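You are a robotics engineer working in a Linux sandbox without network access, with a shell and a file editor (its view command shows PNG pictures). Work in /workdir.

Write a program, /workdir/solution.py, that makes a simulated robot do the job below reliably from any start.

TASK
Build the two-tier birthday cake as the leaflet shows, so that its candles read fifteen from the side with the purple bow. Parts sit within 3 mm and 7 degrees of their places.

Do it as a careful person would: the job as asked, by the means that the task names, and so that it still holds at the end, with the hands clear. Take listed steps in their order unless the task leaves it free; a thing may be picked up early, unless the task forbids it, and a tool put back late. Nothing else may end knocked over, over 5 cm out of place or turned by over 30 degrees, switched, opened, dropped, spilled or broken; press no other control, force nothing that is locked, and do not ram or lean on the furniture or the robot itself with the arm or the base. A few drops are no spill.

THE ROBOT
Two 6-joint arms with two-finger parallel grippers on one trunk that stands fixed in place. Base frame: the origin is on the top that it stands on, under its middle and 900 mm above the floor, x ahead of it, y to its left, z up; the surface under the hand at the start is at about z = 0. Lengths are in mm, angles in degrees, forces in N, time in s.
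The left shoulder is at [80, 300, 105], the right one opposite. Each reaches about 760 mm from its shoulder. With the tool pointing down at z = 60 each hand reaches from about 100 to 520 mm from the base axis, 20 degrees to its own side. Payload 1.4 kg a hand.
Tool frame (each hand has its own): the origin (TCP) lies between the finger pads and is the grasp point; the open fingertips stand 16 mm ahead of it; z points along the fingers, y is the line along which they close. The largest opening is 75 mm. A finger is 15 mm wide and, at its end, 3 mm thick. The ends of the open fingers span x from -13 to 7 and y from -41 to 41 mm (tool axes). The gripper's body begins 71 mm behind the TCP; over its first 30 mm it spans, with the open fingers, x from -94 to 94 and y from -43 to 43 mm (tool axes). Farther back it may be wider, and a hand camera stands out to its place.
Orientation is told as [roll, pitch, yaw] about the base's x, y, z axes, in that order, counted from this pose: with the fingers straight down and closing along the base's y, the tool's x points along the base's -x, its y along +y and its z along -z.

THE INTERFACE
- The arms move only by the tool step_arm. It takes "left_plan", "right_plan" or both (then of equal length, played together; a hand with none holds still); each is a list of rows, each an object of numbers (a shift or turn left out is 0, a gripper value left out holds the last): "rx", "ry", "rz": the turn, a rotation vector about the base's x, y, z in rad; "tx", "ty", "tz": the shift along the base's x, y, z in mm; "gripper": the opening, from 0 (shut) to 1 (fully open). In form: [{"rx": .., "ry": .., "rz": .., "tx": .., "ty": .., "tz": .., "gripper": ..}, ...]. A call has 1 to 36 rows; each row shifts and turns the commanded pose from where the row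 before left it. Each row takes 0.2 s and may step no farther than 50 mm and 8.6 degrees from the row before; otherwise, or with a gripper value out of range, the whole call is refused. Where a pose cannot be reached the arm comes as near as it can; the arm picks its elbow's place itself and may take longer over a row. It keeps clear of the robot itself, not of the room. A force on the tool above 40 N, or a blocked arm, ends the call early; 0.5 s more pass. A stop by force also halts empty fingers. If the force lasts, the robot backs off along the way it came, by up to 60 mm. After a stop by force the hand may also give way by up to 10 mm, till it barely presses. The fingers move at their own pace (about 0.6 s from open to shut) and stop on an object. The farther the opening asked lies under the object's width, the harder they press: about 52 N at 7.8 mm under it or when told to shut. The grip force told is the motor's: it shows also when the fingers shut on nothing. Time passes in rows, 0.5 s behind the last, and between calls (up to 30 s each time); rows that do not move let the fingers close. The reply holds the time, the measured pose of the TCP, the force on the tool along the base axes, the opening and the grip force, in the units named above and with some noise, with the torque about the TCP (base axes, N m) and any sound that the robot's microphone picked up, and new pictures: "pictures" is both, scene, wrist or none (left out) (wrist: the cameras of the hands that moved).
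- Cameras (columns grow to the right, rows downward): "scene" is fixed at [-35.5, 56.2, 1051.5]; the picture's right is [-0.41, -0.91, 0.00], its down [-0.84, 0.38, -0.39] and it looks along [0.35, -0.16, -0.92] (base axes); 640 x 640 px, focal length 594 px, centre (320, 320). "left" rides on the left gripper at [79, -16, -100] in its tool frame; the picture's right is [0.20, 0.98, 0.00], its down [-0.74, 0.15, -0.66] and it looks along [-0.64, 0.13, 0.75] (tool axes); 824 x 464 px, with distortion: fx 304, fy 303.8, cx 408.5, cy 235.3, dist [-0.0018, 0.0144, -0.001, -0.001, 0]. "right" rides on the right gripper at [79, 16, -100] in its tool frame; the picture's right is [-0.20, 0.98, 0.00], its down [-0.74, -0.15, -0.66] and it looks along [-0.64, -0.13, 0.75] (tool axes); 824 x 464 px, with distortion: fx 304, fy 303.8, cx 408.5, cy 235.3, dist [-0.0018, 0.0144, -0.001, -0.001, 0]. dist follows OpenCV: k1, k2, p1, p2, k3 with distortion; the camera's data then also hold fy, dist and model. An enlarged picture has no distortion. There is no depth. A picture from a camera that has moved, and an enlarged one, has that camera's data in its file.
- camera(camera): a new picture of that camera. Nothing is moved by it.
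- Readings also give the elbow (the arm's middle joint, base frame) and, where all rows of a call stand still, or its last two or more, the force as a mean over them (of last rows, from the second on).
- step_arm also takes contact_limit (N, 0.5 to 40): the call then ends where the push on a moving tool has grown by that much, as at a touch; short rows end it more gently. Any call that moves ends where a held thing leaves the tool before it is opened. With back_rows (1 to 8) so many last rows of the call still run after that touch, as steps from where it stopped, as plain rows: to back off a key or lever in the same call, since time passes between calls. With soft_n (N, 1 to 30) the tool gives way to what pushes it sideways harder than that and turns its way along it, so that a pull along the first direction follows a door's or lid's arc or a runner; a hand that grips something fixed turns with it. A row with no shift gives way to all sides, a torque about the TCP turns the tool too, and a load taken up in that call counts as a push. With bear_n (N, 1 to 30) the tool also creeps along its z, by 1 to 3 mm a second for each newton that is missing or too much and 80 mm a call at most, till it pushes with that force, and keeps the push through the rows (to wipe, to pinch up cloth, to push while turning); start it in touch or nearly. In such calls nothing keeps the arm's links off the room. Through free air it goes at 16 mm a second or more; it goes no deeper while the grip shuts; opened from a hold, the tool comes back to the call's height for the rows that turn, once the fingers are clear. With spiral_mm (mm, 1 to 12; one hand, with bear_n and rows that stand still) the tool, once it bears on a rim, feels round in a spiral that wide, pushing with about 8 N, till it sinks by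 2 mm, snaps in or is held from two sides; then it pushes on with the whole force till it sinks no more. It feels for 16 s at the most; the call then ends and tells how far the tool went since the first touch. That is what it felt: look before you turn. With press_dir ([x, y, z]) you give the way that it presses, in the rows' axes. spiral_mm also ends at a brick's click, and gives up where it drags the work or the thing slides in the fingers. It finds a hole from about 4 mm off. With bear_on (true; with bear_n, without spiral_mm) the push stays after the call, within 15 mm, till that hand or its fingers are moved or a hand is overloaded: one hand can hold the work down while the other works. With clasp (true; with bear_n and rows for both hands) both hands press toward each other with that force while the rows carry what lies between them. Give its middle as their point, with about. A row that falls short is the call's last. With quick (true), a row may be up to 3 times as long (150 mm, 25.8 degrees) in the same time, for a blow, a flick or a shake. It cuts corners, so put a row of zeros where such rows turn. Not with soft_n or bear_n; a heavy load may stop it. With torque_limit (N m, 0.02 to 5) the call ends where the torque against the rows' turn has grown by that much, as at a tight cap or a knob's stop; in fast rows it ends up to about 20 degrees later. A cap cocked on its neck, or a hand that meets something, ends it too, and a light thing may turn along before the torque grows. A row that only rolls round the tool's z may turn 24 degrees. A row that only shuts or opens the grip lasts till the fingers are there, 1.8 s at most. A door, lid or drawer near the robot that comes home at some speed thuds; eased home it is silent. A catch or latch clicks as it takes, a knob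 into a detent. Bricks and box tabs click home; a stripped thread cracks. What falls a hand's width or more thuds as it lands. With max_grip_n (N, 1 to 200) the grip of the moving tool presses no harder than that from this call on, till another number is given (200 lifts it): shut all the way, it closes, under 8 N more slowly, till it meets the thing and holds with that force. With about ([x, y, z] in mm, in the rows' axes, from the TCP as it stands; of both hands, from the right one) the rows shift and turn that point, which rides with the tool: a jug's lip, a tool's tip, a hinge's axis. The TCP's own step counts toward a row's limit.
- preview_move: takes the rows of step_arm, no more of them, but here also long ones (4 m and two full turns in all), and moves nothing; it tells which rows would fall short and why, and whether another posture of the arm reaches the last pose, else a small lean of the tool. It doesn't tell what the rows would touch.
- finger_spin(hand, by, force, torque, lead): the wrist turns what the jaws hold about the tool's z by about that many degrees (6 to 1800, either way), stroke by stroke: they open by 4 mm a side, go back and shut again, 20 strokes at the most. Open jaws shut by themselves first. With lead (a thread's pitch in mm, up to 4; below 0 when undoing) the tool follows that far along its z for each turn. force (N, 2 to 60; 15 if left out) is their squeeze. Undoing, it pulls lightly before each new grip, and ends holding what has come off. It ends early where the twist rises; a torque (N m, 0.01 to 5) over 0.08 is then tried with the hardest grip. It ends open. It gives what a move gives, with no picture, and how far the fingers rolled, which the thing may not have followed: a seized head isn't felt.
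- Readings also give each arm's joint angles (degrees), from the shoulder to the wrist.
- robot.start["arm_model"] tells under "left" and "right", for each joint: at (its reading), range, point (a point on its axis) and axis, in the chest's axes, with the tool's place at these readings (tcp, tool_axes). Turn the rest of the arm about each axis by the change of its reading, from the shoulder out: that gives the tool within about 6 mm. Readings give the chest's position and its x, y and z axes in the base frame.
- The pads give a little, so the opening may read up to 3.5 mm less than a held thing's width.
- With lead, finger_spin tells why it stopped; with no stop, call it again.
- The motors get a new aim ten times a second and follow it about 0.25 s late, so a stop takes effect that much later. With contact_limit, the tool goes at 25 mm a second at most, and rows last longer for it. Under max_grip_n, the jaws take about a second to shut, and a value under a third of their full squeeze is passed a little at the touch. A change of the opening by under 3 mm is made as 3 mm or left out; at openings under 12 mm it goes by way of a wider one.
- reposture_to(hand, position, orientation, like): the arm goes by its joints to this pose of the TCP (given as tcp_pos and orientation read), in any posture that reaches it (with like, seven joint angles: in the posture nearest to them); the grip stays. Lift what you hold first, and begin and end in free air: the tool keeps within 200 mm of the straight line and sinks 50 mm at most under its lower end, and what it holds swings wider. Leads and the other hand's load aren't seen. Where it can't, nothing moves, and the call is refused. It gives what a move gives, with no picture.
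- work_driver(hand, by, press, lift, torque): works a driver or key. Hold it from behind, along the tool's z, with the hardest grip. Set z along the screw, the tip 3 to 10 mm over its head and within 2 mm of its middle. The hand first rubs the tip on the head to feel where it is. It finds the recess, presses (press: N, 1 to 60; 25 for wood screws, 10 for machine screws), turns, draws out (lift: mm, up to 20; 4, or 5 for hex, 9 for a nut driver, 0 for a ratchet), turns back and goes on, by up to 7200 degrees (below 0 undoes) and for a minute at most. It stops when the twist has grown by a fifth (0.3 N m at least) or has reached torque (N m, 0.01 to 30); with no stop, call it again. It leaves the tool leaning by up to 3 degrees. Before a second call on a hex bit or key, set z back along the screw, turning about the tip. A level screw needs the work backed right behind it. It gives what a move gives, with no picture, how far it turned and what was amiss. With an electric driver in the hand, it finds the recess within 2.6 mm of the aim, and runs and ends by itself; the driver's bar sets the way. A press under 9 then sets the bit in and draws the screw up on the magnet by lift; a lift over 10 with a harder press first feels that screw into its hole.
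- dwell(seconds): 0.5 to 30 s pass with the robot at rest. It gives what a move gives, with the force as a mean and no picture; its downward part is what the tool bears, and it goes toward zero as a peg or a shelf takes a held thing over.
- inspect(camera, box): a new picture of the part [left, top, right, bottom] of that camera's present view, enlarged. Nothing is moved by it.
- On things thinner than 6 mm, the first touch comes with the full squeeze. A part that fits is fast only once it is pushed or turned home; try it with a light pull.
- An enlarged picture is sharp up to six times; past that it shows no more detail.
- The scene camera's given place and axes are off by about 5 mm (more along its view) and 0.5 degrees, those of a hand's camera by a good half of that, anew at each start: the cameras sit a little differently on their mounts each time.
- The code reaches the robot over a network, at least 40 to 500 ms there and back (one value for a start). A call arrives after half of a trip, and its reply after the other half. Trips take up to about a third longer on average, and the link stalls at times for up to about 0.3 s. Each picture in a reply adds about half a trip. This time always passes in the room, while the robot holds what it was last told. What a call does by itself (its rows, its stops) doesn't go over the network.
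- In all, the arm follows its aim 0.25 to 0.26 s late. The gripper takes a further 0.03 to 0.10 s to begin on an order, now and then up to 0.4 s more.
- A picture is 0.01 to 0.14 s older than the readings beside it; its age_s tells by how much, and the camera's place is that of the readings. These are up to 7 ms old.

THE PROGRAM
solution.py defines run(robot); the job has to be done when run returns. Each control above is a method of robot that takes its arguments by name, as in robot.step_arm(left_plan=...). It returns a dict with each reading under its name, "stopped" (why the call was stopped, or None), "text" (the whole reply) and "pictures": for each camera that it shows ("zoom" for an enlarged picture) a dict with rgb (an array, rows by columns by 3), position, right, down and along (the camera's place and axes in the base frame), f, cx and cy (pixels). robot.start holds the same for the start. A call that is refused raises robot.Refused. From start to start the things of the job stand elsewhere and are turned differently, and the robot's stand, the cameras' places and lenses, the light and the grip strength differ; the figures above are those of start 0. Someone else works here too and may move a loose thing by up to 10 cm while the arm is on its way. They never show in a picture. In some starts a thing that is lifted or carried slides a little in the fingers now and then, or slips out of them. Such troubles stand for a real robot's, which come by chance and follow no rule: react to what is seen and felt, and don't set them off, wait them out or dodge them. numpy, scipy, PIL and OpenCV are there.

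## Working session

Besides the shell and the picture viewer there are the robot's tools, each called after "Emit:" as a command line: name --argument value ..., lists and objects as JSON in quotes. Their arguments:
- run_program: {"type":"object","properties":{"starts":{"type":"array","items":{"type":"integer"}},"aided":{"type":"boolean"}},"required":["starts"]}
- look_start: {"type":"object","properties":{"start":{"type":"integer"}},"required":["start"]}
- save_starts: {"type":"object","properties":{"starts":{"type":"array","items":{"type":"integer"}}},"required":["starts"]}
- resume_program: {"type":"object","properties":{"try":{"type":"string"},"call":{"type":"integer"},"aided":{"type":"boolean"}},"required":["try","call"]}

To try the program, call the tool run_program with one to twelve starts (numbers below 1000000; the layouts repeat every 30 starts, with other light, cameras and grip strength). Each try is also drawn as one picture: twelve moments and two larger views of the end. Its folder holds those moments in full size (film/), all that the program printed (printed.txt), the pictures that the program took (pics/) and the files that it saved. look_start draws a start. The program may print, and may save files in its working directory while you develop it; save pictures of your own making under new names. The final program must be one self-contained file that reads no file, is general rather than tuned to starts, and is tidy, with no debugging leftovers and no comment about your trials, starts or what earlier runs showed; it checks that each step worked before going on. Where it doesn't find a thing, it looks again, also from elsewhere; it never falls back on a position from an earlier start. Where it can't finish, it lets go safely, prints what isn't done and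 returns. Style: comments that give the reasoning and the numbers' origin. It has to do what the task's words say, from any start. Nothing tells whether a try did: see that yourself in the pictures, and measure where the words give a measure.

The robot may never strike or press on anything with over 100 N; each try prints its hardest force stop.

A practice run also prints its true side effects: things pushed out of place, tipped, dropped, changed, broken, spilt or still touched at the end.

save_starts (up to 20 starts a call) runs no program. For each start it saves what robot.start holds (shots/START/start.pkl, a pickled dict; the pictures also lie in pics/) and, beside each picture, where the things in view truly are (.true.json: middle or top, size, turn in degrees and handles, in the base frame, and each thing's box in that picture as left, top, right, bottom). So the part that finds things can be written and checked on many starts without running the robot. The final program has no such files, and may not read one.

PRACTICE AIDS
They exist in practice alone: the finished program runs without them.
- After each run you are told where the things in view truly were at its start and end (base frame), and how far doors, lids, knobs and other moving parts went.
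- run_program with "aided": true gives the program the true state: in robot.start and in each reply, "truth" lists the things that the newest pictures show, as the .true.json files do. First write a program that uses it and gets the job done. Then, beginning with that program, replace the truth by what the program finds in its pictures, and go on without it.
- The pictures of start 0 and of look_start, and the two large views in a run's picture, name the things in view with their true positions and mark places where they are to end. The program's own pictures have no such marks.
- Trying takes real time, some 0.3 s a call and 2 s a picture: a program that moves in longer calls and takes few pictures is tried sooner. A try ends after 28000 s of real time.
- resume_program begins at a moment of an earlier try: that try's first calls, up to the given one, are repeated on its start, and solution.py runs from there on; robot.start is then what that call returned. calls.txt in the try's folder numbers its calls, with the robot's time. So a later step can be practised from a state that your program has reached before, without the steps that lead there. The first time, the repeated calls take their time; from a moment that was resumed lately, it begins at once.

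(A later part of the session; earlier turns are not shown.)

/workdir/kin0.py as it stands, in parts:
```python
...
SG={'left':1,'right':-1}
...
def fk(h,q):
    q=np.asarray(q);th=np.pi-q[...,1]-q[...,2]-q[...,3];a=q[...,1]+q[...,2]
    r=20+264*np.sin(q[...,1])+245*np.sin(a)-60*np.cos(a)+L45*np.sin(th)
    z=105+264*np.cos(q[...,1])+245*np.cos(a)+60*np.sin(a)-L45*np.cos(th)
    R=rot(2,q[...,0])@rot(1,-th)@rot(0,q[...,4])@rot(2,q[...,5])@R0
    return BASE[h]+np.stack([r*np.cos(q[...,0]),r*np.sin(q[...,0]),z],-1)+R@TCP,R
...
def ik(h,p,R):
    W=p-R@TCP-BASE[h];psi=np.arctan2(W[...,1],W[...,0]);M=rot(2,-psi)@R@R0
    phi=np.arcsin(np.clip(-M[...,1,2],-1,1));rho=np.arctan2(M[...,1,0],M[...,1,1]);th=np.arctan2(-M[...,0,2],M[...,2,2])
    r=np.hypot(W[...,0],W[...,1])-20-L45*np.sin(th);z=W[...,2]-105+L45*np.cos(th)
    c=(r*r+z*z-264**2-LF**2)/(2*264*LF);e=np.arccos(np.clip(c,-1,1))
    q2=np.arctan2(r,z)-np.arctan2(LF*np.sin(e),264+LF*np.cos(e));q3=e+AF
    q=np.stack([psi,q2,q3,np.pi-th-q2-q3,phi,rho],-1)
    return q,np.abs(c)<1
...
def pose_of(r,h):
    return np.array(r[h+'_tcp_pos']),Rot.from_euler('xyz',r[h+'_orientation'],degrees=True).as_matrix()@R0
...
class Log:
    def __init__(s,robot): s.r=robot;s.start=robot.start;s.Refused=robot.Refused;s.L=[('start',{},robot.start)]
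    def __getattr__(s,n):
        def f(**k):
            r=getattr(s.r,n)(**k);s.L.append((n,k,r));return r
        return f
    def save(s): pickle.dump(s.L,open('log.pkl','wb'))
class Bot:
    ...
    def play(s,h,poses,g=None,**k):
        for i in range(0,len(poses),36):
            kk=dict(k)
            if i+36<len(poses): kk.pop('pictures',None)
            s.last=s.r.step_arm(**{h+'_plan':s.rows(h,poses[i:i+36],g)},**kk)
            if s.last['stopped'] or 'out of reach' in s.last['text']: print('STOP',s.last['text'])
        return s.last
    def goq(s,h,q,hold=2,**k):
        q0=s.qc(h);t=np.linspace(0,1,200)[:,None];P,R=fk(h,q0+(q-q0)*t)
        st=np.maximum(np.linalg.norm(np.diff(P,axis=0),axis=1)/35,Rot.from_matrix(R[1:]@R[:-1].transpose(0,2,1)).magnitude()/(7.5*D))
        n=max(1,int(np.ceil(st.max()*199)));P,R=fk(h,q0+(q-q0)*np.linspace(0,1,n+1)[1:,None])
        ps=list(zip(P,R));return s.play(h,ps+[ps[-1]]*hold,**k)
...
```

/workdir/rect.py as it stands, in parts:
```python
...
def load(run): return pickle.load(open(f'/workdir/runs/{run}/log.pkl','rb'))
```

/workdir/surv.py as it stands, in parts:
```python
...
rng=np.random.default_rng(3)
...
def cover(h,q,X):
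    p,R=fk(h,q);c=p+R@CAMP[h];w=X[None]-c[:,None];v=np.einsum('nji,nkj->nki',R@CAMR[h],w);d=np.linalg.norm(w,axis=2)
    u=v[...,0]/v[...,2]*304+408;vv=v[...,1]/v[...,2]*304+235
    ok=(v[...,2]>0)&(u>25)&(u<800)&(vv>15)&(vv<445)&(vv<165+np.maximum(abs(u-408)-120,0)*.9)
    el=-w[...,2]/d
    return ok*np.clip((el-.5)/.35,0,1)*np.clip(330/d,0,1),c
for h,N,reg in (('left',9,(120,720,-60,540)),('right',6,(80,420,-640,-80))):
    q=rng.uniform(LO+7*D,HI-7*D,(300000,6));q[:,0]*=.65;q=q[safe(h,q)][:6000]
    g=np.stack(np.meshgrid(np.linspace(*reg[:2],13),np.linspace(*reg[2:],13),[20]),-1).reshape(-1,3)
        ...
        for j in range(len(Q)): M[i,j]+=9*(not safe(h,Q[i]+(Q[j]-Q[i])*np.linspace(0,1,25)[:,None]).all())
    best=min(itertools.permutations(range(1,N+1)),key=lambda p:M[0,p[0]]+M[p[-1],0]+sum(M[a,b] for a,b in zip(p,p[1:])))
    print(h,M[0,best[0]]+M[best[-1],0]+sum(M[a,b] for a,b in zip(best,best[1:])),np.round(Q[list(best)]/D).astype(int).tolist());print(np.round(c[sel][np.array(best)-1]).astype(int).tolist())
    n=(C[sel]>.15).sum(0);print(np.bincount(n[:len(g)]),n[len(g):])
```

```bash
cd /workdir; sed -i 's/(vv<165+np.maximum(abs(u-408)-120,0)\*.9)/(vv<175+np.maximum(abs(u-408)-35,0)*1.1)/; s/(.left.,9,/("left",11,/; s/(.right.,6,/("right",8,/; s/np.clip(330\/d,0,1)/np.clip(400\/d,0,1)/' surv.py; python3 - <<'E'
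s=open('/workdir/surv.py').read()
a=s.index("    best=min(itertools");b=s.index("    print(h,M[0")
s=s[:a]+"""    cost=lambda p:M[0,p[0]]+M[p[-1],0]+sum(M[a,b] for a,b in zip(p,p[1:]));best=list(range(1,N+1))
    for it in range(60000):
        i,j=sorted(rng.integers(0,N+1,2));p=best[:i]+best[i:j][::-1]+best[j:]
        if cost(p)<cost(best)+rng.exponential(.5*(1-it/60000)): best=p
"""+s[b:]
open('/workdir/surv.py','w').write(s)
E
python3 surv.py
```

```text
left 35.35234713542712 [[65, 15, 48, 80, -59, 100], [15, -12, 108, 60, -46, 103], [-16, 8, 74, 80, -46, 94], [-12, -13, 98, 71, -70, 23], [-35, -26, 70, 78, -23, 81], [-2, 5, 41, 73, 28, 107], [-89, -49, 92, -77, 78, -9], [-62, 9, 49, 74, 70, -93], [-11, 1, 39, 77, 3, -101], [14, -24, 89, 79, 15, -108], [-29, -35, 105, 76, 54, -53]]
[[298, 536, 543], [353, 246, 384], [339, 86, 438], [158, 194, 365], [61, 129, 513], [425, 220, 530], [125, 304, 638], [253, 158, 552], [339, 376, 540], [213, 476, 432], [136, 378, 379]]
[ 1  3 20 23 48 47 17  6] [2 3 2 5 5 4 5 5 4 4 5 5]
right 13.252250768382863 [[-35, -33, 112, 69, -14, 87], [-13, 11, 77, 75, -48, 77], [52, 1, 84, 60, -23, 111], [-31, -53, 126, 69, 48, -30], [-80, -56, 129, 81, 65, -109], [-26, -19, 69, 80, 20, -79], [16, -47, 101, 72, 41, -80], [34, -27, 98, 50, 7, -103]]
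[[100, -494, 328], [307, -486, 388], [376, -121, 396], [101, -208, 284], [177, -348, 405], [259, -243, 490], [45, -162, 447], [192, -62, 450]]
[ 5 10 32 55 48  6] [4 3 4 4 4 4 3 3 3 2 3 3]
```

```bash
cd /workdir; sed -i 's/q\[:,0\]\*=.65;/q[:,0]*=.42;q=q[q[:,3]>.5];/' surv.py; python3 surv.py
```

```text
left 12.305306374182583 [[-33, -46, 122, 79, 73, -42], [-34, -39, 82, 80, 56, -96], [-10, -13, 92, 81, 31, -88], [-16, -14, 67, 60, 5, -106], [21, 14, 48, 77, 5, -111], [-38, 14, 65, 79, -14, 6], [-40, -6, 61, 78, -32, 71], [-21, -20, 53, 68, 20, 110], [-10, 8, 74, 80, -46, 94], [13, 1, 91, 75, -42, 100], [3, -26, 91, 79, -59, 55]]
[[81, 386, 340], [116, 412, 523], [276, 404, 397], [330, 355, 520], [366, 555, 453], [231, 111, 300], [120, 71, 494], [217, 153, 611], [358, 114, 438], [401, 241, 384], [129, 191, 455]]
[ 3  6  9 27 65 45  9  1] [2 4 3 4 5 4 5 5 6 4 5 5]
right 10.212084056209152 [[26, -2, 106, 78, -65, 22], [43, 8, 80, 74, -19, 98], [14, -31, 110, 75, -52, 100], [-5, -48, 120, 78, -48, 61], [34, -37, 99, 76, 26, -49], [-9, -42, 79, 72, 39, -110], [-48, -5, 77, 72, -3, -109], [-10, -16, 83, 79, 54, -56]]
[[217, -305, 301], [399, -175, 341], [213, -394, 423], [45, -415, 339], [41, -166, 371], [97, -177, 570], [368, -484, 415], [196, -204, 459]]
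[ 0  8 25 73 46  4] [4 4 4 4 4 4 3 3 2 2 2 3]
```

```bash
cd /workdir; ls runs/006_start7/pics | grep png | tr '\n' ' '; python3 - <<'E'
s=open('/workdir/kin0.py').read()
s=s.replace("s.L=[('start',{},robot.start)]","s.L=[('start',{},s.slim(robot.start))]\n    def slim(s,r): return dict(r,pictures={c:{k:v for k,v in p.items() if k!='rgb'} for c,p in r['pictures'].items()})")
s=s.replace("s.L.append((n,k,r))","s.L.append((n,k,s.slim(r)))")
open('/workdir/kin0.py','w').write(s)
E
cat > solution.py <<'E'
import sys; sys.path.insert(0,'/workdir')
from kin0 import *
SV={'left':[[-33, -46, 122, 79, 73, -42], [-34, -39, 82, 80, 56, -96], [-10, -13, 92, 81, 31, -88], [-16, -14, 67, 60, 5, -106], [21, 14, 48, 77, 5, -111], [-38, 14, 65, 79, -14, 6], [-40, -6, 61, 78, -32, 71], [-21, -20, 53, 68, 20, 110], [-10, 8, 74, 80, -46, 94], [13, 1, 91, 75, -42, 100], [3, -26, 91, 79, -59, 55]],
'right':[[26, -2, 106, 78, -65, 22], [43, 8, 80, 74, -19, 98], [14, -31, 110, 75, -52, 100], [-5, -48, 120, 78, -48, 61], [34, -37, 99, 76, 26, -49], [-9, -42, 79, 72, 39, -110], [-48, -5, 77, 72, -3, -109], [-10, -16, 83, 79, 54, -56]]}
def run(robot):
    robot=Log(robot);b=Bot(robot);home=np.array([0,-10,75,75,0,0])*D
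    for h in ('left','right'): b.goq(h,home)
    b.goq('right',np.array([-35,-30,80,75,0,0])*D)
    for h in ('left','right'):
        if h=='right': b.goq(h,home)
        for q in SV[h]: b.goq(h,np.array(q)*D,g=0.03,pictures='wrist')
        b.goq(h,home,g=1,pictures='wrist');b.goq(h,np.array([35*SG[h],-30,80,75,0,0])*D)
    robot.camera(camera='scene')
    robot.save()
E
```

```text
000_left.png 000_right.png 000_scene.png 006_zoom.png 009_zoom.png 011_zoom.png 014_zoom.png 015_scene.png 020_right.png 022_zoom.png 026_right.png 027_zoom.png 031_right.png 033_zoom.png 
```

Emit:
run_program --starts '[0,1,32,5,6,9,10,11,12,18,20,24]' --aided true

```text
start 0: the program ran to its end; ended at 83 s after 28 calls; force stops 0; side effects: none; picture: runs/007_start0/film.png
truly, at the start (base frame, mm): large pink cake middle [272.0, -93.0, 40.0], turned -89.0 degrees; white cake pillar middle [551.0, 284.0, 57.0], turned -131.0 degrees; white cake pillar middle [569.0, 174.0, 47.0], turned -32.0 degrees; white cake pillar middle [561.0, 84.0, 18.0], turned -80.0 degrees; white cake pillar middle [329.0, 113.0, 57.0], turned -135.0 degrees; red rose pick middle [416.0, 313.0, 21.0], turned -92.0 degrees; red rose pick middle [426.0, 209.0, 21.0], turned 84.0 degrees; yellow rose pick middle [492.0, 58.0, 11.0], turned 77.0 degrees; yellow rose pick middle [438.0, -5.0, 11.0], turned 163.0 degrees; small pink cake middle [335.0, -387.0, 73.0], turned -91.0 degrees; purple one candle middle [191.0, -321.0, 44.0], turned -91.0 degrees; gold crown topper middle [114.0, -428.0, 14.0], turned -47.0 degrees; water bottle cap middle [382.0, 362.0, 7.0], turned -90.0 degrees; dark trimmings board middle [418.0, 205.0, 22.0], turned -90.0 degrees; leaflet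 middle [548.0, -170.0, 133.0], turned -90.0 degrees; dark tier board middle [290.0, -407.0, 15.0], turned -91.0 degrees
truly, at the end (base frame, mm): large pink cake middle [272.0, -93.0, 40.0], turned -89.0 degrees; white cake pillar middle [551.0, 284.0, 57.0], turned -131.0 degrees; white cake pillar middle [569.0, 174.0, 47.0], turned -32.0 degrees; white cake pillar middle [561.0, 84.0, 18.0], turned -80.0 degrees; white cake pillar middle [329.0, 113.0, 57.0], turned -135.0 degrees; red rose pick middle [416.0, 313.0, 21.0], turned -92.0 degrees; red rose pick middle [426.0, 209.0, 21.0], turned 84.0 degrees; yellow rose pick middle [492.0, 58.0, 11.0], turned 77.0 degrees; yellow rose pick middle [438.0, -5.0, 11.0], turned 163.0 degrees; small pink cake middle [335.0, -387.0, 73.0], turned -91.0 degrees; purple one candle middle [191.0, -321.0, 44.0], turned -91.0 degrees; purple five candle middle [190.0, -396.0, 44.0], turned -91.0 degrees; gold crown topper middle [114.0, -428.0, 14.0], turned -47.0 degrees; dark tier board middle [290.0, -407.0, 15.0], turned -91.0 degrees; water bottle cap middle [382.0, 362.0, 7.0], turned -90.0 degrees

start 1: the program ran to its end; ended at 92 s after 28 calls; force stops 0; side effects: none; picture: runs/007_start1/film.png
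truly, at the start (base frame, mm): large pink cake middle [291.0, 61.0, 40.0], turned -93.0 degrees; white cake pillar middle [602.0, 355.0, 12.0], turned -116.0 degrees; white cake pillar middle [552.0, 425.0, 20.0], turned 95.0 degrees; white cake pillar middle [285.0, 214.0, 47.0], turned -101.0 degrees; white cake pillar middle [427.0, 289.0, 57.0], turned 25.0 degrees; red rose pick middle [667.0, 291.0, 11.0], turned -38.0 degrees; red rose pick middle [520.0, 175.0, 14.0], turned 21.0 degrees; yellow rose pick middle [438.0, 268.0, 32.0], turned 166.0 degrees; yellow rose pick middle [364.0, 479.0, 36.0], turned 100.0 degrees; small pink cake middle [316.0, -252.0, 73.0], turned -86.0 degrees; purple one candle middle [167.0, -199.0, 44.0], turned -86.0 degrees; purple five candle middle [172.0, -273.0, 44.0], turned -86.0 degrees; gold crown topper middle [239.0, -127.0, 19.0], turned -6.0 degrees; dark trimmings board middle [418.0, 355.0, 22.0], turned -90.0 degrees; dark tier board middle [273.0, -276.0, 15.0], turned -86.0 degrees; purple mug middle [612.0, -367.0, 46.0], turned -25.0 degrees
truly, at the end (base frame, mm): large pink cake middle [291.0, 61.0, 40.0], turned -93.0 degrees; white cake pillar middle [602.0, 355.0, 12.0], turned -116.0 degrees; white cake pillar middle [552.0, 425.0, 20.0], turned 95.0 degrees; white cake pillar middle [285.0, 214.0, 47.0], turned -101.0 degrees; white cake pillar middle [427.0, 289.0, 57.0], turned 25.0 degrees; red rose pick middle [667.0, 291.0, 11.0], turned -38.0 degrees; red rose pick middle [520.0, 175.0, 14.0], turned 21.0 degrees; yellow rose pick middle [438.0, 268.0, 32.0], turned 166.0 degrees; yellow rose pick middle [364.0, 479.0, 36.0], turned 100.0 degrees; small pink cake middle [316.0, -252.0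, 73.0], turned -86.0 degrees; purple one candle middle [167.0, -199.0, 44.0], turned -86.0 degrees; purple five candle middle [172.0, -273.0, 44.0], turned -86.0 degrees; gold crown topper middle [239.0, -127.0, 19.0], turned -6.0 degrees; dark tier board middle [273.0, -276.0, 15.0], turned -86.0 degrees; water bottle cap middle [382.0, 512.0, 7.0], turned -90.0 degrees; dark trimmings board middle [418.0, 355.0, 22.0], turned -90.0 degrees

start 32: the program ran to its end; ended at 91 s after 28 calls; force stops 0; side effects: none; picture: runs/007_start32/film.png
truly, at the start (base frame, mm): large pink cake middle [291.0, 67.0, 40.0], turned -93.0 degrees; white cake pillar middle [281.0, 465.0, 57.0], turned 78.0 degrees; white cake pillar middle [430.0, 311.0, 57.0], turned 127.0 degrees; white cake pillar middle [487.0, 495.0, 47.0], turned 133.0 degrees; white cake pillar middle [542.0, 298.0, 57.0], turned 41.0 degrees; red rose pick middle [157.0, 327.0, 22.0], turned -138.0 degrees; red rose pick middle [407.0, 377.0, 21.0], turned -144.0 degrees; yellow rose pick middle [182.0, 232.0, 22.0], turned -95.0 degrees; yellow rose pick middle [514.0, 370.0, 34.0], turned -43.0 degrees; small pink cake middle [317.0, -202.0, 73.0], turned -84.0 degrees; purple one candle middle [166.0, -153.0, 44.0], turned -84.0 degrees; purple five candle middle [173.0, -227.0, 44.0], turned -84.0 degrees; gold crown topper middle [127.0, -101.0, 35.0], turned 34.0 degrees; dark tier board middle [274.0, -226.0, 15.0], turned -84.0 degrees; water bottle cap middle [382.0, 512.0, 7.0], turned -90.0 degrees; purple mug middle [616.0, -341.0, 46.0], turned -20.0 degrees
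truly, at the end (base frame, mm): large pink cake middle [291.0, 67.0, 40.0], turned -93.0 degrees; white cake pillar middle [281.0, 465.0, 57.0], turned 78.0 degrees; white cake pillar middle [430.0, 311.0, 57.0], turned 127.0 degrees; white cake pillar middle [487.0, 495.0, 47.0], turned 133.0 degrees; white cake pillar middle [542.0, 298.0, 57.0], turned 41.0 degrees; red rose pick middle [157.0, 327.0, 22.0], turned -138.0 degrees; red rose pick middle [407.0, 377.0, 21.0], turned -144.0 degrees; yellow rose pick middle [182.0, 232.0, 22.0], turned -95.0 degrees; yellow rose pick middle [514.0, 370.0, 34.0], turned -43.0 degrees; small pink cake middle [317.0, -202.0, 73.0], turned -84.0 degrees; gold crown topper middle [127.0, -101.0, 35.0], turned 34.0 degrees; water bottle cap middle [382.0, 512.0, 7.0], turned -90.0 degrees; dark trimmings board middle [418.0, 355.0, 22.0], turned -90.0 degrees; dark tier board middle [274.0, -226.0, 15.0], turned -84.0 degrees

start 5: the program ran to its end; ended at 83 s after 28 calls; force stops 0; side effects: none; picture: runs/007_start5/film.png
truly, at the start (base frame, mm): large pink cake middle [293.0, -148.0, 40.0], turned -171.0 degrees; white cake pillar middle [536.0, 62.0, 57.0], turned 28.0 degrees; white cake pillar middle [521.0, 260.0, 57.0], turned 57.0 degrees; white cake pillar middle [558.0, 155.0, 20.0], turned -75.0 degrees; white cake pillar middle [409.0, 189.0, 33.0], turned -93.0 degrees; red rose pick middle [315.0, 292.0, 17.0], turned -162.0 degrees; red rose pick middle [431.0, -8.0, 22.0], turned 18.0 degrees; yellow rose pick middle [262.0, 41.0, 22.0], turned 24.0 degrees; yellow rose pick middle [199.0, 197.0, 15.0], turned -11.0 degrees; small pink cake middle [325.0, -463.0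, 73.0], turned -95.0 degrees; purple five candle middle [180.0, -460.0, 44.0], turned -95.0 degrees; gold crown topper middle [303.0, -581.0, 45.0], turned 60.0 degrees; water bottle cap middle [382.0, 312.0, 7.0], turned -90.0 degrees; leaflet middle [547.0, -210.0, 133.0], turned -89.0 degrees; dark trimmings board middle [418.0, 155.0, 22.0], turned -90.0 degrees; dark tier board middle [279.0, -479.0, 15.0], turned -95.0 degrees
truly, at the end (base frame, mm): large pink cake middle [293.0, -148.0, 40.0], turned -171.0 degrees; white cake pillar middle [536.0, 62.0, 57.0], turned 28.0 degrees; white cake pillar middle [521.0, 260.0, 57.0], turned 57.0 degrees; white cake pillar middle [558.0, 155.0, 20.0], turned -75.0 degrees; white cake pillar middle [409.0, 189.0, 33.0], turned -93.0 degrees; red rose pick middle [315.0, 292.0, 17.0], turned -162.0 degrees; red rose pick middle [431.0, -8.0, 22.0], turned 18.0 degrees; yellow rose pick middle [262.0, 41.0, 22.0], turned 24.0 degrees; yellow rose pick middle [199.0, 197.0, 15.0], turned -11.0 degrees; small pink cake middle [325.0, -463.0, 73.0], turned -95.0 degrees; purple one candle middle [186.0, -386.0, 44.0], turned -95.0 degrees; purple five candle middle [180.0, -460.0, 44.0], turned -95.0 degrees; gold crown topper middle [303.0, -581.0, 45.0], turned 60.0 degrees; dark tier board middle [279.0, -479.0, 15.0], turned -95.0 degrees; water bottle cap middle [382.0, 312.0, 7.0], turned -90.0 degrees

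start 6: the program ran to its end; ended at 92 s after 28 calls; force stops 0; side effects: none; picture: runs/007_start6/film.png
truly, at the start (base frame, mm): large pink cake middle [276.0, -161.0, 40.0], turned -97.0 degrees; white cake pillar middle [394.0, 110.0, 57.0], turned -23.0 degrees; white cake pillar middle [441.0, 200.0, 57.0], turned 151.0 degrees; white cake pillar middle [396.0, 167.0, 57.0], turned -106.0 degrees; white cake pillar middle [296.0, 162.0, 57.0], turned -159.0 degrees; red rose pick middle [614.0, 60.0, 11.0], turned -56.0 degrees; red rose pick middle [336.0, -36.0, 11.0], turned -20.0 degrees; yellow rose pick middle [547.0, 269.0, 21.0], turned 164.0 degrees; yellow rose pick middle [307.0, 24.0, 17.0], turned -38.0 degrees; small pink cake middle [338.0, -425.0, 73.0], turned -90.0 degrees; purple one candle middle [193.0, -361.0, 44.0], turned -90.0 degrees; purple five candle middle [193.0, -435.0, 44.0], turned -90.0 degrees; gold crown topper middle [181.0, -572.0, 45.0], turned 11.0 degrees; water bottle cap middle [382.0, 312.0, 7.0], turned -90.0 degrees; leaflet middle [548.0, -220.0, 133.0], turned -90.0 degrees; dark trimmings board middle [418.0, 155.0, 22.0], turned -90.0 degrees
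truly, at the end (base frame, mm): large pink cake middle [276.0, -161.0, 40.0], turned -97.0 degrees; white cake pillar middle [394.0, 110.0, 57.0], turned -23.0 degrees; white cake pillar middle [441.0, 200.0, 57.0], turned 151.0 degrees; white cake pillar middle [396.0, 167.0, 57.0], turned -106.0 degrees; white cake pillar middle [296.0, 162.0, 57.0], turned -159.0 degrees; red rose pick middle [614.0, 60.0, 11.0], turned -56.0 degrees; red rose pick middle [336.0, -36.0, 11.0], turned -20.0 degrees; yellow rose pick middle [547.0, 269.0, 21.0], turned 164.0 degrees; yellow rose pick middle [307.0, 24.0, 17.0], turned -38.0 degrees; small pink cake middle [338.0, -425.0, 73.0], turned -90.0 degrees; purple five candle middle [193.0, -435.0, 44.0], turned -90.0 degrees; gold crown topper middle [181.0, -572.0, 45.0], turned 11.0 degrees; dark tier board middle [293.0, -445.0, 15.0], turned -90.0 degrees; water bottle cap middle [382.0, 312.0, 7.0], turned -90.0 degrees

start 9: the program ran to its end; ended at 83 s after 28 calls; force stops 0; side effects: none; picture: runs/007_start9/film.png
truly, at the start (base frame, mm): large pink cake middle [276.0, 32.0, 40.0], turned -87.0 degrees; white cake pillar middle [519.0, 498.0, 12.0], turned 1.0 degrees; white cake pillar middle [329.0, 321.0, 57.0], turned 160.0 degrees; white cake pillar middle [325.0, 198.0, 57.0], turned -78.0 degrees; white cake pillar middle [403.0, 272.0, 57.0], turned 147.0 degrees; red rose pick middle [300.0, 460.0, 22.0], turned -106.0 degrees; red rose pick middle [516.0, 380.0, 35.0], turned 37.0 degrees; yellow rose pick middle [255.0, 254.0, 22.0], turned 64.0 degrees; yellow rose pick middle [406.0, 393.0, 21.0], turned 57.0 degrees; small pink cake middle [317.0, -294.0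, 73.0], turned -87.0 degrees; purple one candle middle [168.0, -235.0, 44.0], turned -87.0 degrees; purple five candle middle [171.0, -310.0, 44.0], turned -87.0 degrees; gold crown topper middle [194.0, -154.0, 14.0], turned -179.0 degrees; dark trimmings board middle [418.0, 305.0, 22.0], turned -90.0 degrees; dark tier board middle [272.0, -315.0, 15.0], turned -87.0 degrees; water bottle cap middle [382.0, 462.0, 7.0], turned -90.0 degrees
truly, at the end (base frame, mm): large pink cake middle [276.0, 32.0, 40.0], turned -87.0 degrees; white cake pillar middle [519.0, 498.0, 12.0], turned 1.0 degrees; white cake pillar middle [329.0, 321.0, 57.0], turned 160.0 degrees; white cake pillar middle [325.0, 198.0, 57.0], turned -78.0 degrees; white cake pillar middle [403.0, 272.0, 57.0], turned 147.0 degrees; red rose pick middle [300.0, 460.0, 22.0], turned -106.0 degrees; red rose pick middle [516.0, 380.0, 35.0], turned 37.0 degrees; yellow rose pick middle [255.0, 254.0, 22.0], turned 64.0 degrees; yellow rose pick middle [406.0, 393.0, 21.0], turned 57.0 degrees; small pink cake middle [317.0, -294.0, 73.0], turned -87.0 degrees; purple one candle middle [168.0, -235.0, 44.0], turned -87.0 degrees; purple five candle middle [171.0, -310.0, 44.0], turned -87.0 degrees; gold crown topper middle [194.0, -154.0, 14.0], turned -179.0 degrees; dark tier board middle [272.0, -315.0, 15.0], turned -87.0 degrees; water bottle cap middle [382.0, 462.0, 7.0], turned -90.0 degrees; dark trimmings board middle [418.0, 305.0, 22.0], turned -90.0 degrees

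start 10: the program ran to its end; ended at 85 s after 28 calls; force stops 0; side effects: none; picture: runs/007_start10/film.png
truly, at the start (base frame, mm): large pink cake middle [283.0, -143.0, 40.0], turned -91.0 degrees; white cake pillar middle [322.0, 282.0, 57.0], turned -163.0 degrees; white cake pillar middle [426.0, 272.0, 21.0], turned 6.0 degrees; white cake pillar middle [284.0, 265.0, 20.0], turned -46.0 degrees; white cake pillar middle [388.0, 78.0, 57.0], turned -44.0 degrees; red rose pick middle [571.0, 302.0, 11.0], turned 61.0 degrees; red rose pick middle [317.0, 210.0, 34.0], turned 175.0 degrees; yellow rose pick middle [439.0, 315.0, 15.0], turned -160.0 degrees; small pink cake middle [335.0, -439.0, 73.0], turned -90.0 degrees; purple one candle middle [190.0, -373.0, 44.0], turned -90.0 degrees; gold crown topper middle [163.0, -526.0, 45.0], turned -157.0 degrees; water bottle cap middle [381.0, 315.0, 7.0], turned -87.0 degrees; leaflet middle [548.0, -220.0, 133.0], turned -90.0 degrees; dark trimmings board middle [418.0, 155.0, 22.0], turned -90.0 degrees; dark tier board middle [290.0, -458.0, 15.0], turned -90.0 degrees; water bottle middle [678.0, 204.0, 106.0], turned -98.0 degrees
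truly, at the end (base frame, mm): large pink cake middle [283.0, -143.0, 40.0], turned -91.0 degrees; white cake pillar middle [322.0, 282.0, 57.0], turned -163.0 degrees; white cake pillar middle [426.0, 272.0, 21.0], turned 6.0 degrees; white cake pillar middle [284.0, 265.0, 20.0], turned -46.0 degrees; white cake pillar middle [388.0, 78.0, 57.0], turned -44.0 degrees; red rose pick middle [571.0, 302.0, 11.0], turned 61.0 degrees; red rose pick middle [317.0, 210.0, 34.0], turned 175.0 degrees; yellow rose pick middle [439.0, 315.0, 15.0], turned -160.0 degrees; yellow rose pick middle [661.0, 126.0, 22.0], turned -72.0 degrees; small pink cake middle [335.0, -439.0, 73.0], turned -90.0 degrees; purple one candle middle [190.0, -373.0, 44.0], turned -90.0 degrees; dark tier board middle [290.0, -458.0, 15.0], turned -90.0 degrees; water bottle cap middle [381.0, 315.0, 7.0], turned -87.0 degrees

start 11: the program ran to its end; ended at 83 s after 28 calls; force stops 0; side effects: none; picture: runs/007_start11/film.png
truly, at the start (base frame, mm): large pink cake middle [303.0, -101.0, 40.0], turned -89.0 degrees; white cake pillar middle [556.0, 328.0, 47.0], turned 131.0 degrees; white cake pillar middle [525.0, 74.0, 57.0], turned 17.0 degrees; white cake pillar middle [302.0, 39.0, 42.0], turned -12.0 degrees; white cake pillar middle [376.0, 148.0, 57.0], turned -16.0 degrees; red rose pick middle [308.0, 289.0, 34.0], turned 151.0 degrees; red rose pick middle [430.0, 138.0, 35.0], turned 178.0 degrees; yellow rose pick middle [498.0, 246.0, 21.0], turned 28.0 degrees; yellow rose pick middle [603.0, 179.0, 11.0], turned -178.0 degrees; small pink cake middle [332.0, -368.0, 73.0], turned -91.0 degrees; purple one candle middle [188.0,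 -302.0, 44.0], turned -91.0 degrees; purple five candle middle [187.0, -376.0, 44.0], turned -91.0 degrees; gold crown topper middle [149.0, -486.0, 45.0], turned 4.0 degrees; water bottle cap middle [382.0, 362.0, 7.0], turned -90.0 degrees; dark trimmings board middle [407.0, 202.0, 22.0], turned -91.0 degrees; dark tier board middle [286.0, -388.0, 15.0], turned -91.0 degrees
truly, at the end (base frame, mm): large pink cake middle [303.0, -101.0, 40.0], turned -89.0 degrees; white cake pillar middle [556.0, 328.0, 47.0], turned 131.0 degrees; white cake pillar middle [525.0, 74.0, 57.0], turned 17.0 degrees; white cake pillar middle [302.0, 39.0, 42.0], turned -12.0 degrees; white cake pillar middle [376.0, 148.0, 57.0], turned -16.0 degrees; red rose pick middle [308.0, 289.0, 34.0], turned 151.0 degrees; red rose pick middle [430.0, 138.0, 35.0], turned 178.0 degrees; yellow rose pick middle [498.0, 246.0, 21.0], turned 28.0 degrees; yellow rose pick middle [603.0, 179.0, 11.0], turned -178.0 degrees; small pink cake middle [332.0, -368.0, 73.0], turned -91.0 degrees; purple one candle middle [188.0, -302.0, 44.0], turned -91.0 degrees; purple five candle middle [187.0, -376.0, 44.0], turned -91.0 degrees; gold crown topper middle [149.0, -486.0, 45.0], turned 4.0 degrees; dark tier board middle [286.0, -388.0, 15.0], turned -91.0 degrees; water bottle cap middle [382.0, 362.0, 7.0], turned -90.0 degrees

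start 12: the program ran to its end; ended at 83 s after 28 calls; force stops 0; side effects: none; picture: runs/007_start12/film.png
truly, at the start (base frame, mm): large pink cake middle [274.0, -68.0, 40.0], turned -88.0 degrees; white cake pillar middle [569.0, 334.0, 47.0], turned 116.0 degrees; white cake pillar middle [339.0, 393.0, 47.0], turned -161.0 degrees; white cake pillar middle [296.0, 162.0, 27.0], turned 94.0 degrees; white cake pillar middle [384.0, 183.0, 57.0], turned 28.0 degrees; red rose pick middle [420.0, 239.0, 21.0], turned 84.0 degrees; red rose pick middle [149.0, 227.0, 11.0], turned -73.0 degrees; yellow rose pick middle [656.0, 152.0, 11.0], turned 60.0 degrees; yellow rose pick middle [314.0, 190.0, 25.0], turned 87.0 degrees; small pink cake middle [338.0, -325.0, 73.0], turned -90.0 degrees; purple one candle middle [193.0, -261.0, 44.0], turned -90.0 degrees; gold crown topper middle [118.0, -464.0, 14.0], turned -97.0 degrees; dark trimmings board middle [418.0, 255.0, 22.0], turned -90.0 degrees; water bottle cap middle [382.0, 412.0, 7.0], turned -90.0 degrees; dark tier board middle [293.0, -345.0, 15.0], turned -90.0 degrees; leaflet middle [551.0, -138.0, 133.0], turned -89.0 degrees
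truly, at the end (base frame, mm): large pink cake middle [274.0, -68.0, 40.0], turned -88.0 degrees; white cake pillar middle [569.0, 334.0, 47.0], turned 116.0 degrees; white cake pillar middle [339.0, 393.0, 47.0], turned -161.0 degrees; white cake pillar middle [296.0, 162.0, 27.0], turned 94.0 degrees; white cake pillar middle [384.0, 183.0, 57.0], turned 28.0 degrees; red rose pick middle [420.0, 239.0, 21.0], turned 84.0 degrees; red rose pick middle [149.0, 227.0, 11.0], turned -73.0 degrees; yellow rose pick middle [656.0, 152.0, 11.0], turned 60.0 degrees; yellow rose pick middle [314.0, 190.0, 25.0], turned 87.0 degrees; small pink cake middle [338.0, -325.0, 73.0], turned -90.0 degrees; purple one candle middle [193.0, -261.0, 44.0], turned -90.0 degrees; purple five candle middle [193.0, -335.0, 44.0], turned -90.0 degrees; gold crown topper middle [118.0, -464.0, 14.0], turned -97.0 degrees; dark tier board middle [293.0, -345.0, 15.0], turned -90.0 degrees; water bottle cap middle [382.0, 412.0, 7.0], turned -90.0 degrees; dark trimmings board middle [418.0, 255.0, 22.0], turned -90.0 degrees

start 18: the program ran to its end; ended at 84 s after 28 calls; force stops 0; side effects: none; picture: runs/007_start18/film.png
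truly, at the start (base frame, mm): large pink cake middle [298.0, -30.0, 40.0], turned -178.0 degrees; white cake pillar middle [409.0, 302.0, 33.0], turned 84.0 degrees; white cake pillar middle [465.0, 459.0, 12.0], turned -175.0 degrees; white cake pillar middle [546.0, 153.0, 57.0], turned -2.0 degrees; white cake pillar middle [325.0, 211.0, 57.0], turned -138.0 degrees; red rose pick middle [424.0, 267.0, 25.0], turned -26.0 degrees; red rose pick middle [617.0, 202.0, 11.0], turned -67.0 degrees; yellow rose pick middle [313.0, 265.0, 21.0], turned -63.0 degrees; yellow rose pick middle [433.0, 181.0, 21.0], turned 33.0 degrees; small pink cake middle [320.0, -327.0, 73.0], turned -86.0 degrees; purple one candle middle [171.0, -272.0, 44.0], turned -86.0 degrees; gold crown topper middle [231.0, -460.0, 45.0], turned 40.0 degrees; dark trimmings board middle [418.0, 255.0, 22.0], turned -90.0 degrees; water bottle cap middle [382.0, 412.0, 7.0], turned -90.0 degrees; dark tier board middle [276.0, -350.0, 15.0], turned -86.0 degrees; leaflet middle [554.0, -144.0, 133.0], turned -92.0 degrees
truly, at the end (base frame, mm): large pink cake middle [298.0, -30.0, 40.0], turned -178.0 degrees; white cake pillar middle [409.0, 302.0, 33.0], turned 84.0 degrees; white cake pillar middle [465.0, 459.0, 12.0], turned -175.0 degrees; white cake pillar middle [546.0, 153.0, 57.0], turned -2.0 degrees; white cake pillar middle [325.0, 211.0, 57.0], turned -138.0 degrees; red rose pick middle [424.0, 267.0, 25.0], turned -26.0 degrees; red rose pick middle [617.0, 202.0, 11.0], turned -67.0 degrees; yellow rose pick middle [313.0, 265.0, 21.0], turned -63.0 degrees; yellow rose pick middle [433.0, 181.0, 21.0], turned 33.0 degrees; small pink cake middle [320.0, -327.0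, 73.0], turned -86.0 degrees; purple one candle middle [171.0, -272.0, 44.0], turned -86.0 degrees; purple five candle middle [176.0, -347.0, 44.0], turned -86.0 degrees; dark tier board middle [276.0, -350.0, 15.0], turned -86.0 degrees; water bottle cap middle [382.0, 412.0, 7.0], turned -90.0 degrees

start 20: the program ran to its end; ended at 82 s after 28 calls; force stops 0; side effects: none; picture: runs/007_start20/film.png
truly, at the start (base frame, mm): large pink cake middle [272.0, -149.0, 40.0], turned 95.0 degrees; white cake pillar middle [387.0, -37.0, 12.0], turned 36.0 degrees; white cake pillar middle [530.0, 209.0, 57.0], turned -13.0 degrees; white cake pillar middle [296.0, 197.0, 57.0], turned -142.0 degrees; white cake pillar middle [412.0, 179.0, 57.0], turned -130.0 degrees; red rose pick middle [502.0, 3.0, 22.0], turned -87.0 degrees; red rose pick middle [210.0, 20.0, 22.0], turned -146.0 degrees; yellow rose pick middle [229.0, 66.0, 11.0], turned -175.0 degrees; yellow rose pick middle [434.0, 45.0, 25.0], turned 63.0 degrees; small pink cake middle [332.0, -411.0, 73.0], turned -88.0 degrees; purple one candle middle [184.0, -353.0, 44.0], turned -88.0 degrees; gold crown topper middle [118.0, -560.0, 14.0], turned 2.0 degrees; water bottle cap middle [382.0, 312.0, 7.0], turned -90.0 degrees; leaflet middle [558.0, -237.0, 133.0], turned -90.0 degrees; dark trimmings board middle [418.0, 155.0, 22.0], turned -90.0 degrees; dark tier board middle [288.0, -433.0, 15.0], turned -88.0 degrees
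truly, at the end (base frame, mm): large pink cake middle [272.0, -149.0, 40.0], turned 95.0 degrees; white cake pillar middle [530.0, 209.0, 57.0], turned -13.0 degrees; white cake pillar middle [296.0, 197.0, 57.0], turned -142.0 degrees; white cake pillar middle [412.0, 179.0, 57.0], turned -130.0 degrees; red rose pick middle [210.0, 20.0, 22.0], turned -146.0 degrees; yellow rose pick middle [229.0, 66.0, 11.0], turned -175.0 degrees; yellow rose pick middle [434.0, 45.0, 25.0], turned 63.0 degrees; small pink cake middle [332.0, -411.0, 73.0], turned -88.0 degrees; purple one candle middle [184.0, -353.0, 44.0], turned -88.0 degrees; gold crown topper middle [118.0, -560.0, 14.0], turned 2.0 degrees; dark tier board middle [288.0, -433.0, 15.0], turned -88.0 degrees; water bottle cap middle [382.0, 312.0, 7.0], turned -90.0 degrees

start 24: the program ran to its end; ended at 84 s after 28 calls; force stops 0; side effects: none; picture: runs/007_start24/film.png
truly, at the start (base frame, mm): large pink cake middle [250.0, -147.0, 40.0], turned -88.0 degrees; white cake pillar middle [440.0, 245.0, 57.0], turned -3.0 degrees; white cake pillar middle [554.0, 225.0, 57.0], turned -92.0 degrees; white cake pillar middle [418.0, 62.0, 57.0], turned 47.0 degrees; white cake pillar middle [510.0, 83.0, 57.0], turned -146.0 degrees; red rose pick middle [534.0, 98.0, 32.0], turned 134.0 degrees; yellow rose pick middle [157.0, 164.0, 15.0], turned -159.0 degrees; yellow rose pick middle [448.0, 73.0, 32.0], turned -79.0 degrees; small pink cake middle [322.0, -441.0, 73.0], turned -83.0 degrees; purple one candle middle [171.0, -395.0, 44.0], turned -83.0 degrees; purple five candle middle [180.0, -469.0, 44.0], turned -83.0 degrees; gold crown topper middle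 [337.0, -319.0, 20.0], turned 12.0 degrees; water bottle cap middle [382.0, 312.0, 7.0], turned -90.0 degrees; leaflet middle [555.0, -214.0, 133.0], turned -92.0 degrees; dark trimmings board middle [418.0, 155.0, 22.0], turned -90.0 degrees; dark tier board middle [280.0, -466.0, 15.0], turned -83.0 degrees
truly, at the end (base frame, mm): large pink cake middle [250.0, -147.0, 40.0], turned -88.0 degrees; white cake pillar middle [440.0, 245.0, 57.0], turned -3.0 degrees; white cake pillar middle [554.0, 225.0, 57.0], turned -92.0 degrees; white cake pillar middle [418.0, 62.0, 57.0], turned 47.0 degrees; white cake pillar middle [510.0, 83.0, 57.0], turned -146.0 degrees; red rose pick middle [534.0, 98.0, 32.0], turned 134.0 degrees; yellow rose pick middle [448.0, 73.0, 32.0], turned -79.0 degrees; small pink cake middle [322.0, -441.0, 73.0], turned -83.0 degrees; purple one candle middle [171.0, -395.0, 44.0], turned -83.0 degrees; purple five candle middle [180.0, -469.0, 44.0], turned -83.0 degrees; gold crown topper middle [337.0, -319.0, 20.0], turned 12.0 degrees; dark tier board middle [280.0, -466.0, 15.0], turned -83.0 degrees
```

```bash
cd /workdir; ls -la --time-style=full-iso runs/007*/log.pkl runs/007*/solution.py | awk '{print $7,$9}' | cut -c1-8,19-
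```

```text
07:26:12 runs/007_start0/log.pkl
07:23:04 runs/007_start0/solution.py
07:24:51 runs/007_start1/log.pkl
07:21:38 runs/007_start1/solution.py
07:25:47 runs/007_start10/log.pkl
07:22:35 runs/007_start10/solution.py
07:25:31 runs/007_start11/log.pkl
07:22:17 runs/007_start11/solution.py
07:26:11 runs/007_start12/log.pkl
07:23:05 runs/007_start12/solution.py
07:25:25 runs/007_start18/log.pkl
07:22:13 runs/007_start18/solution.py
07:24:36 runs/007_start20/log.pkl
07:21:38 runs/007_start20/solution.py
07:26:24 runs/007_start24/log.pkl
07:23:08 runs/007_start24/solution.py
07:25:32 runs/007_start32/log.pkl
07:22:15 runs/007_start32/solution.py
07:26:35 runs/007_start5/log.pkl
07:23:27 runs/007_start5/solution.py
07:24:48 runs/007_start6/log.pkl
07:21:36 runs/007_start6/solution.py
07:25:04 runs/007_start9/log.pkl
07:21:49 runs/007_start9/solution.py
```

```bash
cd /workdir
cat > solution.py <<'E'
import sys; sys.path.insert(0,'/workdir')
from kin0 import *
def run(robot):
    robot=Log(robot);b=Bot(robot);home=np.array([0,-10,75,75,0,0])*D;h='right'
    b.goq(h,home);q0=np.array([40,-5,92,68,0,20])*D;b.goq(h,q0,hold=3);out=[]
    def go(q,hold,**k):
        r=b.play(h,[fk(h,q)]*(1+hold),**k);out.append((q,ik(h,*pose_of(r,h))[0],b.q(h),r['time'],r[h+'_force']))
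    q=q0.copy()
    for s,n in ((-.3,14),(.3,16),(-.1,0)):
        for i in range(n): q=q+s*D;go(q,0)
    for i in range(8): q=q+.08*D;go(q,0)
    for i in range(3): go(q,0)
    go(q,10)
    for s in (-2.5,-1,-1,2.5,1,1,5,-5): q=q+s*D;go(q,0);go(q,0)
    pickle.dump(out,open('st.pkl','wb'));robot.save()
E
```

```text
(no output)
```

Emit:
run_program --starts '[14]'

```text
start 14: the program crashed; ended at 42 s after 45 calls; force stops 0; side effects: none; picture: runs/008_start14/film.png
truly, at the start (base frame, mm): large pink cake middle [300.0, -61.0, 40.0], turned -93.0 degrees; white cake pillar middle [291.0, 124.0, 57.0], turned 169.0 degrees; white cake pillar middle [286.0, 207.0, 57.0], turned 107.0 degrees; white cake pillar middle [414.0, 363.0, 57.0], turned -92.0 degrees; white cake pillar middle [408.0, 153.0, 57.0], turned -106.0 degrees; red rose pick middle [543.0, 362.0, 25.0], turned 41.0 degrees; red rose pick middle [515.0, 207.0, 34.0], turned 21.0 degrees; yellow rose pick middle [400.0, 255.0, 25.0], turned -167.0 degrees; yellow rose pick middle [280.0, 262.0, 32.0], turned -32.0 degrees; small pink cake middle [311.0, -348.0, 73.0], turned -92.0 degrees; purple one candle middle [168.0, -279.0, 44.0], turned -92.0 degrees; gold crown topper middle [222.0, -467.0, 45.0], turned -147.0 degrees; dark trimmings board middle [419.0, 249.0, 22.0], turned -88.0 degrees; water bottle cap middle [382.0, 412.0, 7.0], turned -90.0 degrees; dark tier board middle [265.0, -366.0, 15.0], turned -92.0 degrees; leaflet middle [553.0, -138.0, 133.0], turned -89.0 degrees
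truly, at the end (base frame, mm): large pink cake middle [300.0, -61.0, 40.0], turned -93.0 degrees; white cake pillar middle [291.0, 124.0, 57.0], turned 169.0 degrees; white cake pillar middle [286.0, 207.0, 57.0], turned 107.0 degrees; white cake pillar middle [414.0, 363.0, 57.0], turned -92.0 degrees; white cake pillar middle [408.0, 153.0, 57.0], turned -106.0 degrees; red rose pick middle [543.0, 362.0, 25.0], turned 41.0 degrees; red rose pick middle [515.0, 207.0, 34.0], turned 21.0 degrees; yellow rose pick middle [400.0, 255.0, 25.0], turned -167.0 degrees; yellow rose pick middle [280.0, 262.0, 32.0], turned -32.0 degrees; small pink cake middle [311.0, -348.0, 73.0], turned -92.0 degrees; purple one candle middle [168.0, -279.0, 44.0], turned -92.0 degrees; purple five candle middle [165.0, -354.0, 44.0], turned -92.0 degrees; gold crown topper middle [222.0, -467.0, 45.0], turned -147.0 degrees; dark trimmings board middle [419.0, 249.0, 22.0], turned -88.0 degrees; water bottle cap middle [382.0, 412.0, 7.0], turned -90.0 degrees; leaflet middle [553.0, -138.0, 133.0], turned -89.0 degrees
Traceback (most recent call last):
  File "solution.py", line 14, in run
    for s in (-2.5,-1,-1,2.5,1,1,5,-5): q=q+s*D;go(q,0);go(q,0)
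                                                ~~^^^^^
  File "solution.py", line 7, in go
    r=b.play(h,[fk(h,q)]*(1+hold),**k);out.append((q,ik(h,*pose_of(r,h))[0],b.q(h),r['time'],r[h+'_force']))
  File "/workdir/kin0.py", line 58, in play
    s.last=s.r.step_arm(**{h+'_plan':s.rows(h,poses[i:i+36],g)},**kk)
           ~~~~~~~~~~~~^^^^^^^^^^^^^^^^^^^^^^^^^^^^^^^^^^^^^^^^^^^^^^
  File "/workdir/kin0.py", line 38, in f
    r=getattr(s.r,n)(**k);s.L.append((n,k,s.slim(r)));return r
Refused: row 1 steps farther than a row can; nothing moved
```

```bash
cd /workdir; python3 -c "
from kin0 import *
np.set_printoptions(linewidth=200,suppress=True,precision=2)
o=pickle.load(open('runs/008_start14/st.pkl','rb'));q0=np.array([40,-5,92,68,0,20])*D
for c,a,j,t,f in o: print('%.1f %5.2f'%(t,(c-q0)[0]/D),' '.join('%5.2f'%x for x in (a-q0)/D),'| err',' '.join('%4.1f'%x for x in (j-c)/D))
"
```

```text
Traceback (most recent call last):
  File "<string>", line 4, in <module>
    o=pickle.load(open('runs/008_start14/st.pkl','rb'));q0=np.array([40,-5,92,68,0,20])*D
                  ~~~~^^^^^^^^^^^^^^^^^^^^^^^^^^^^^^^^
FileNotFoundError: [Errno 2] No such file or directory: 'runs/008_start14/st.pkl'
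```

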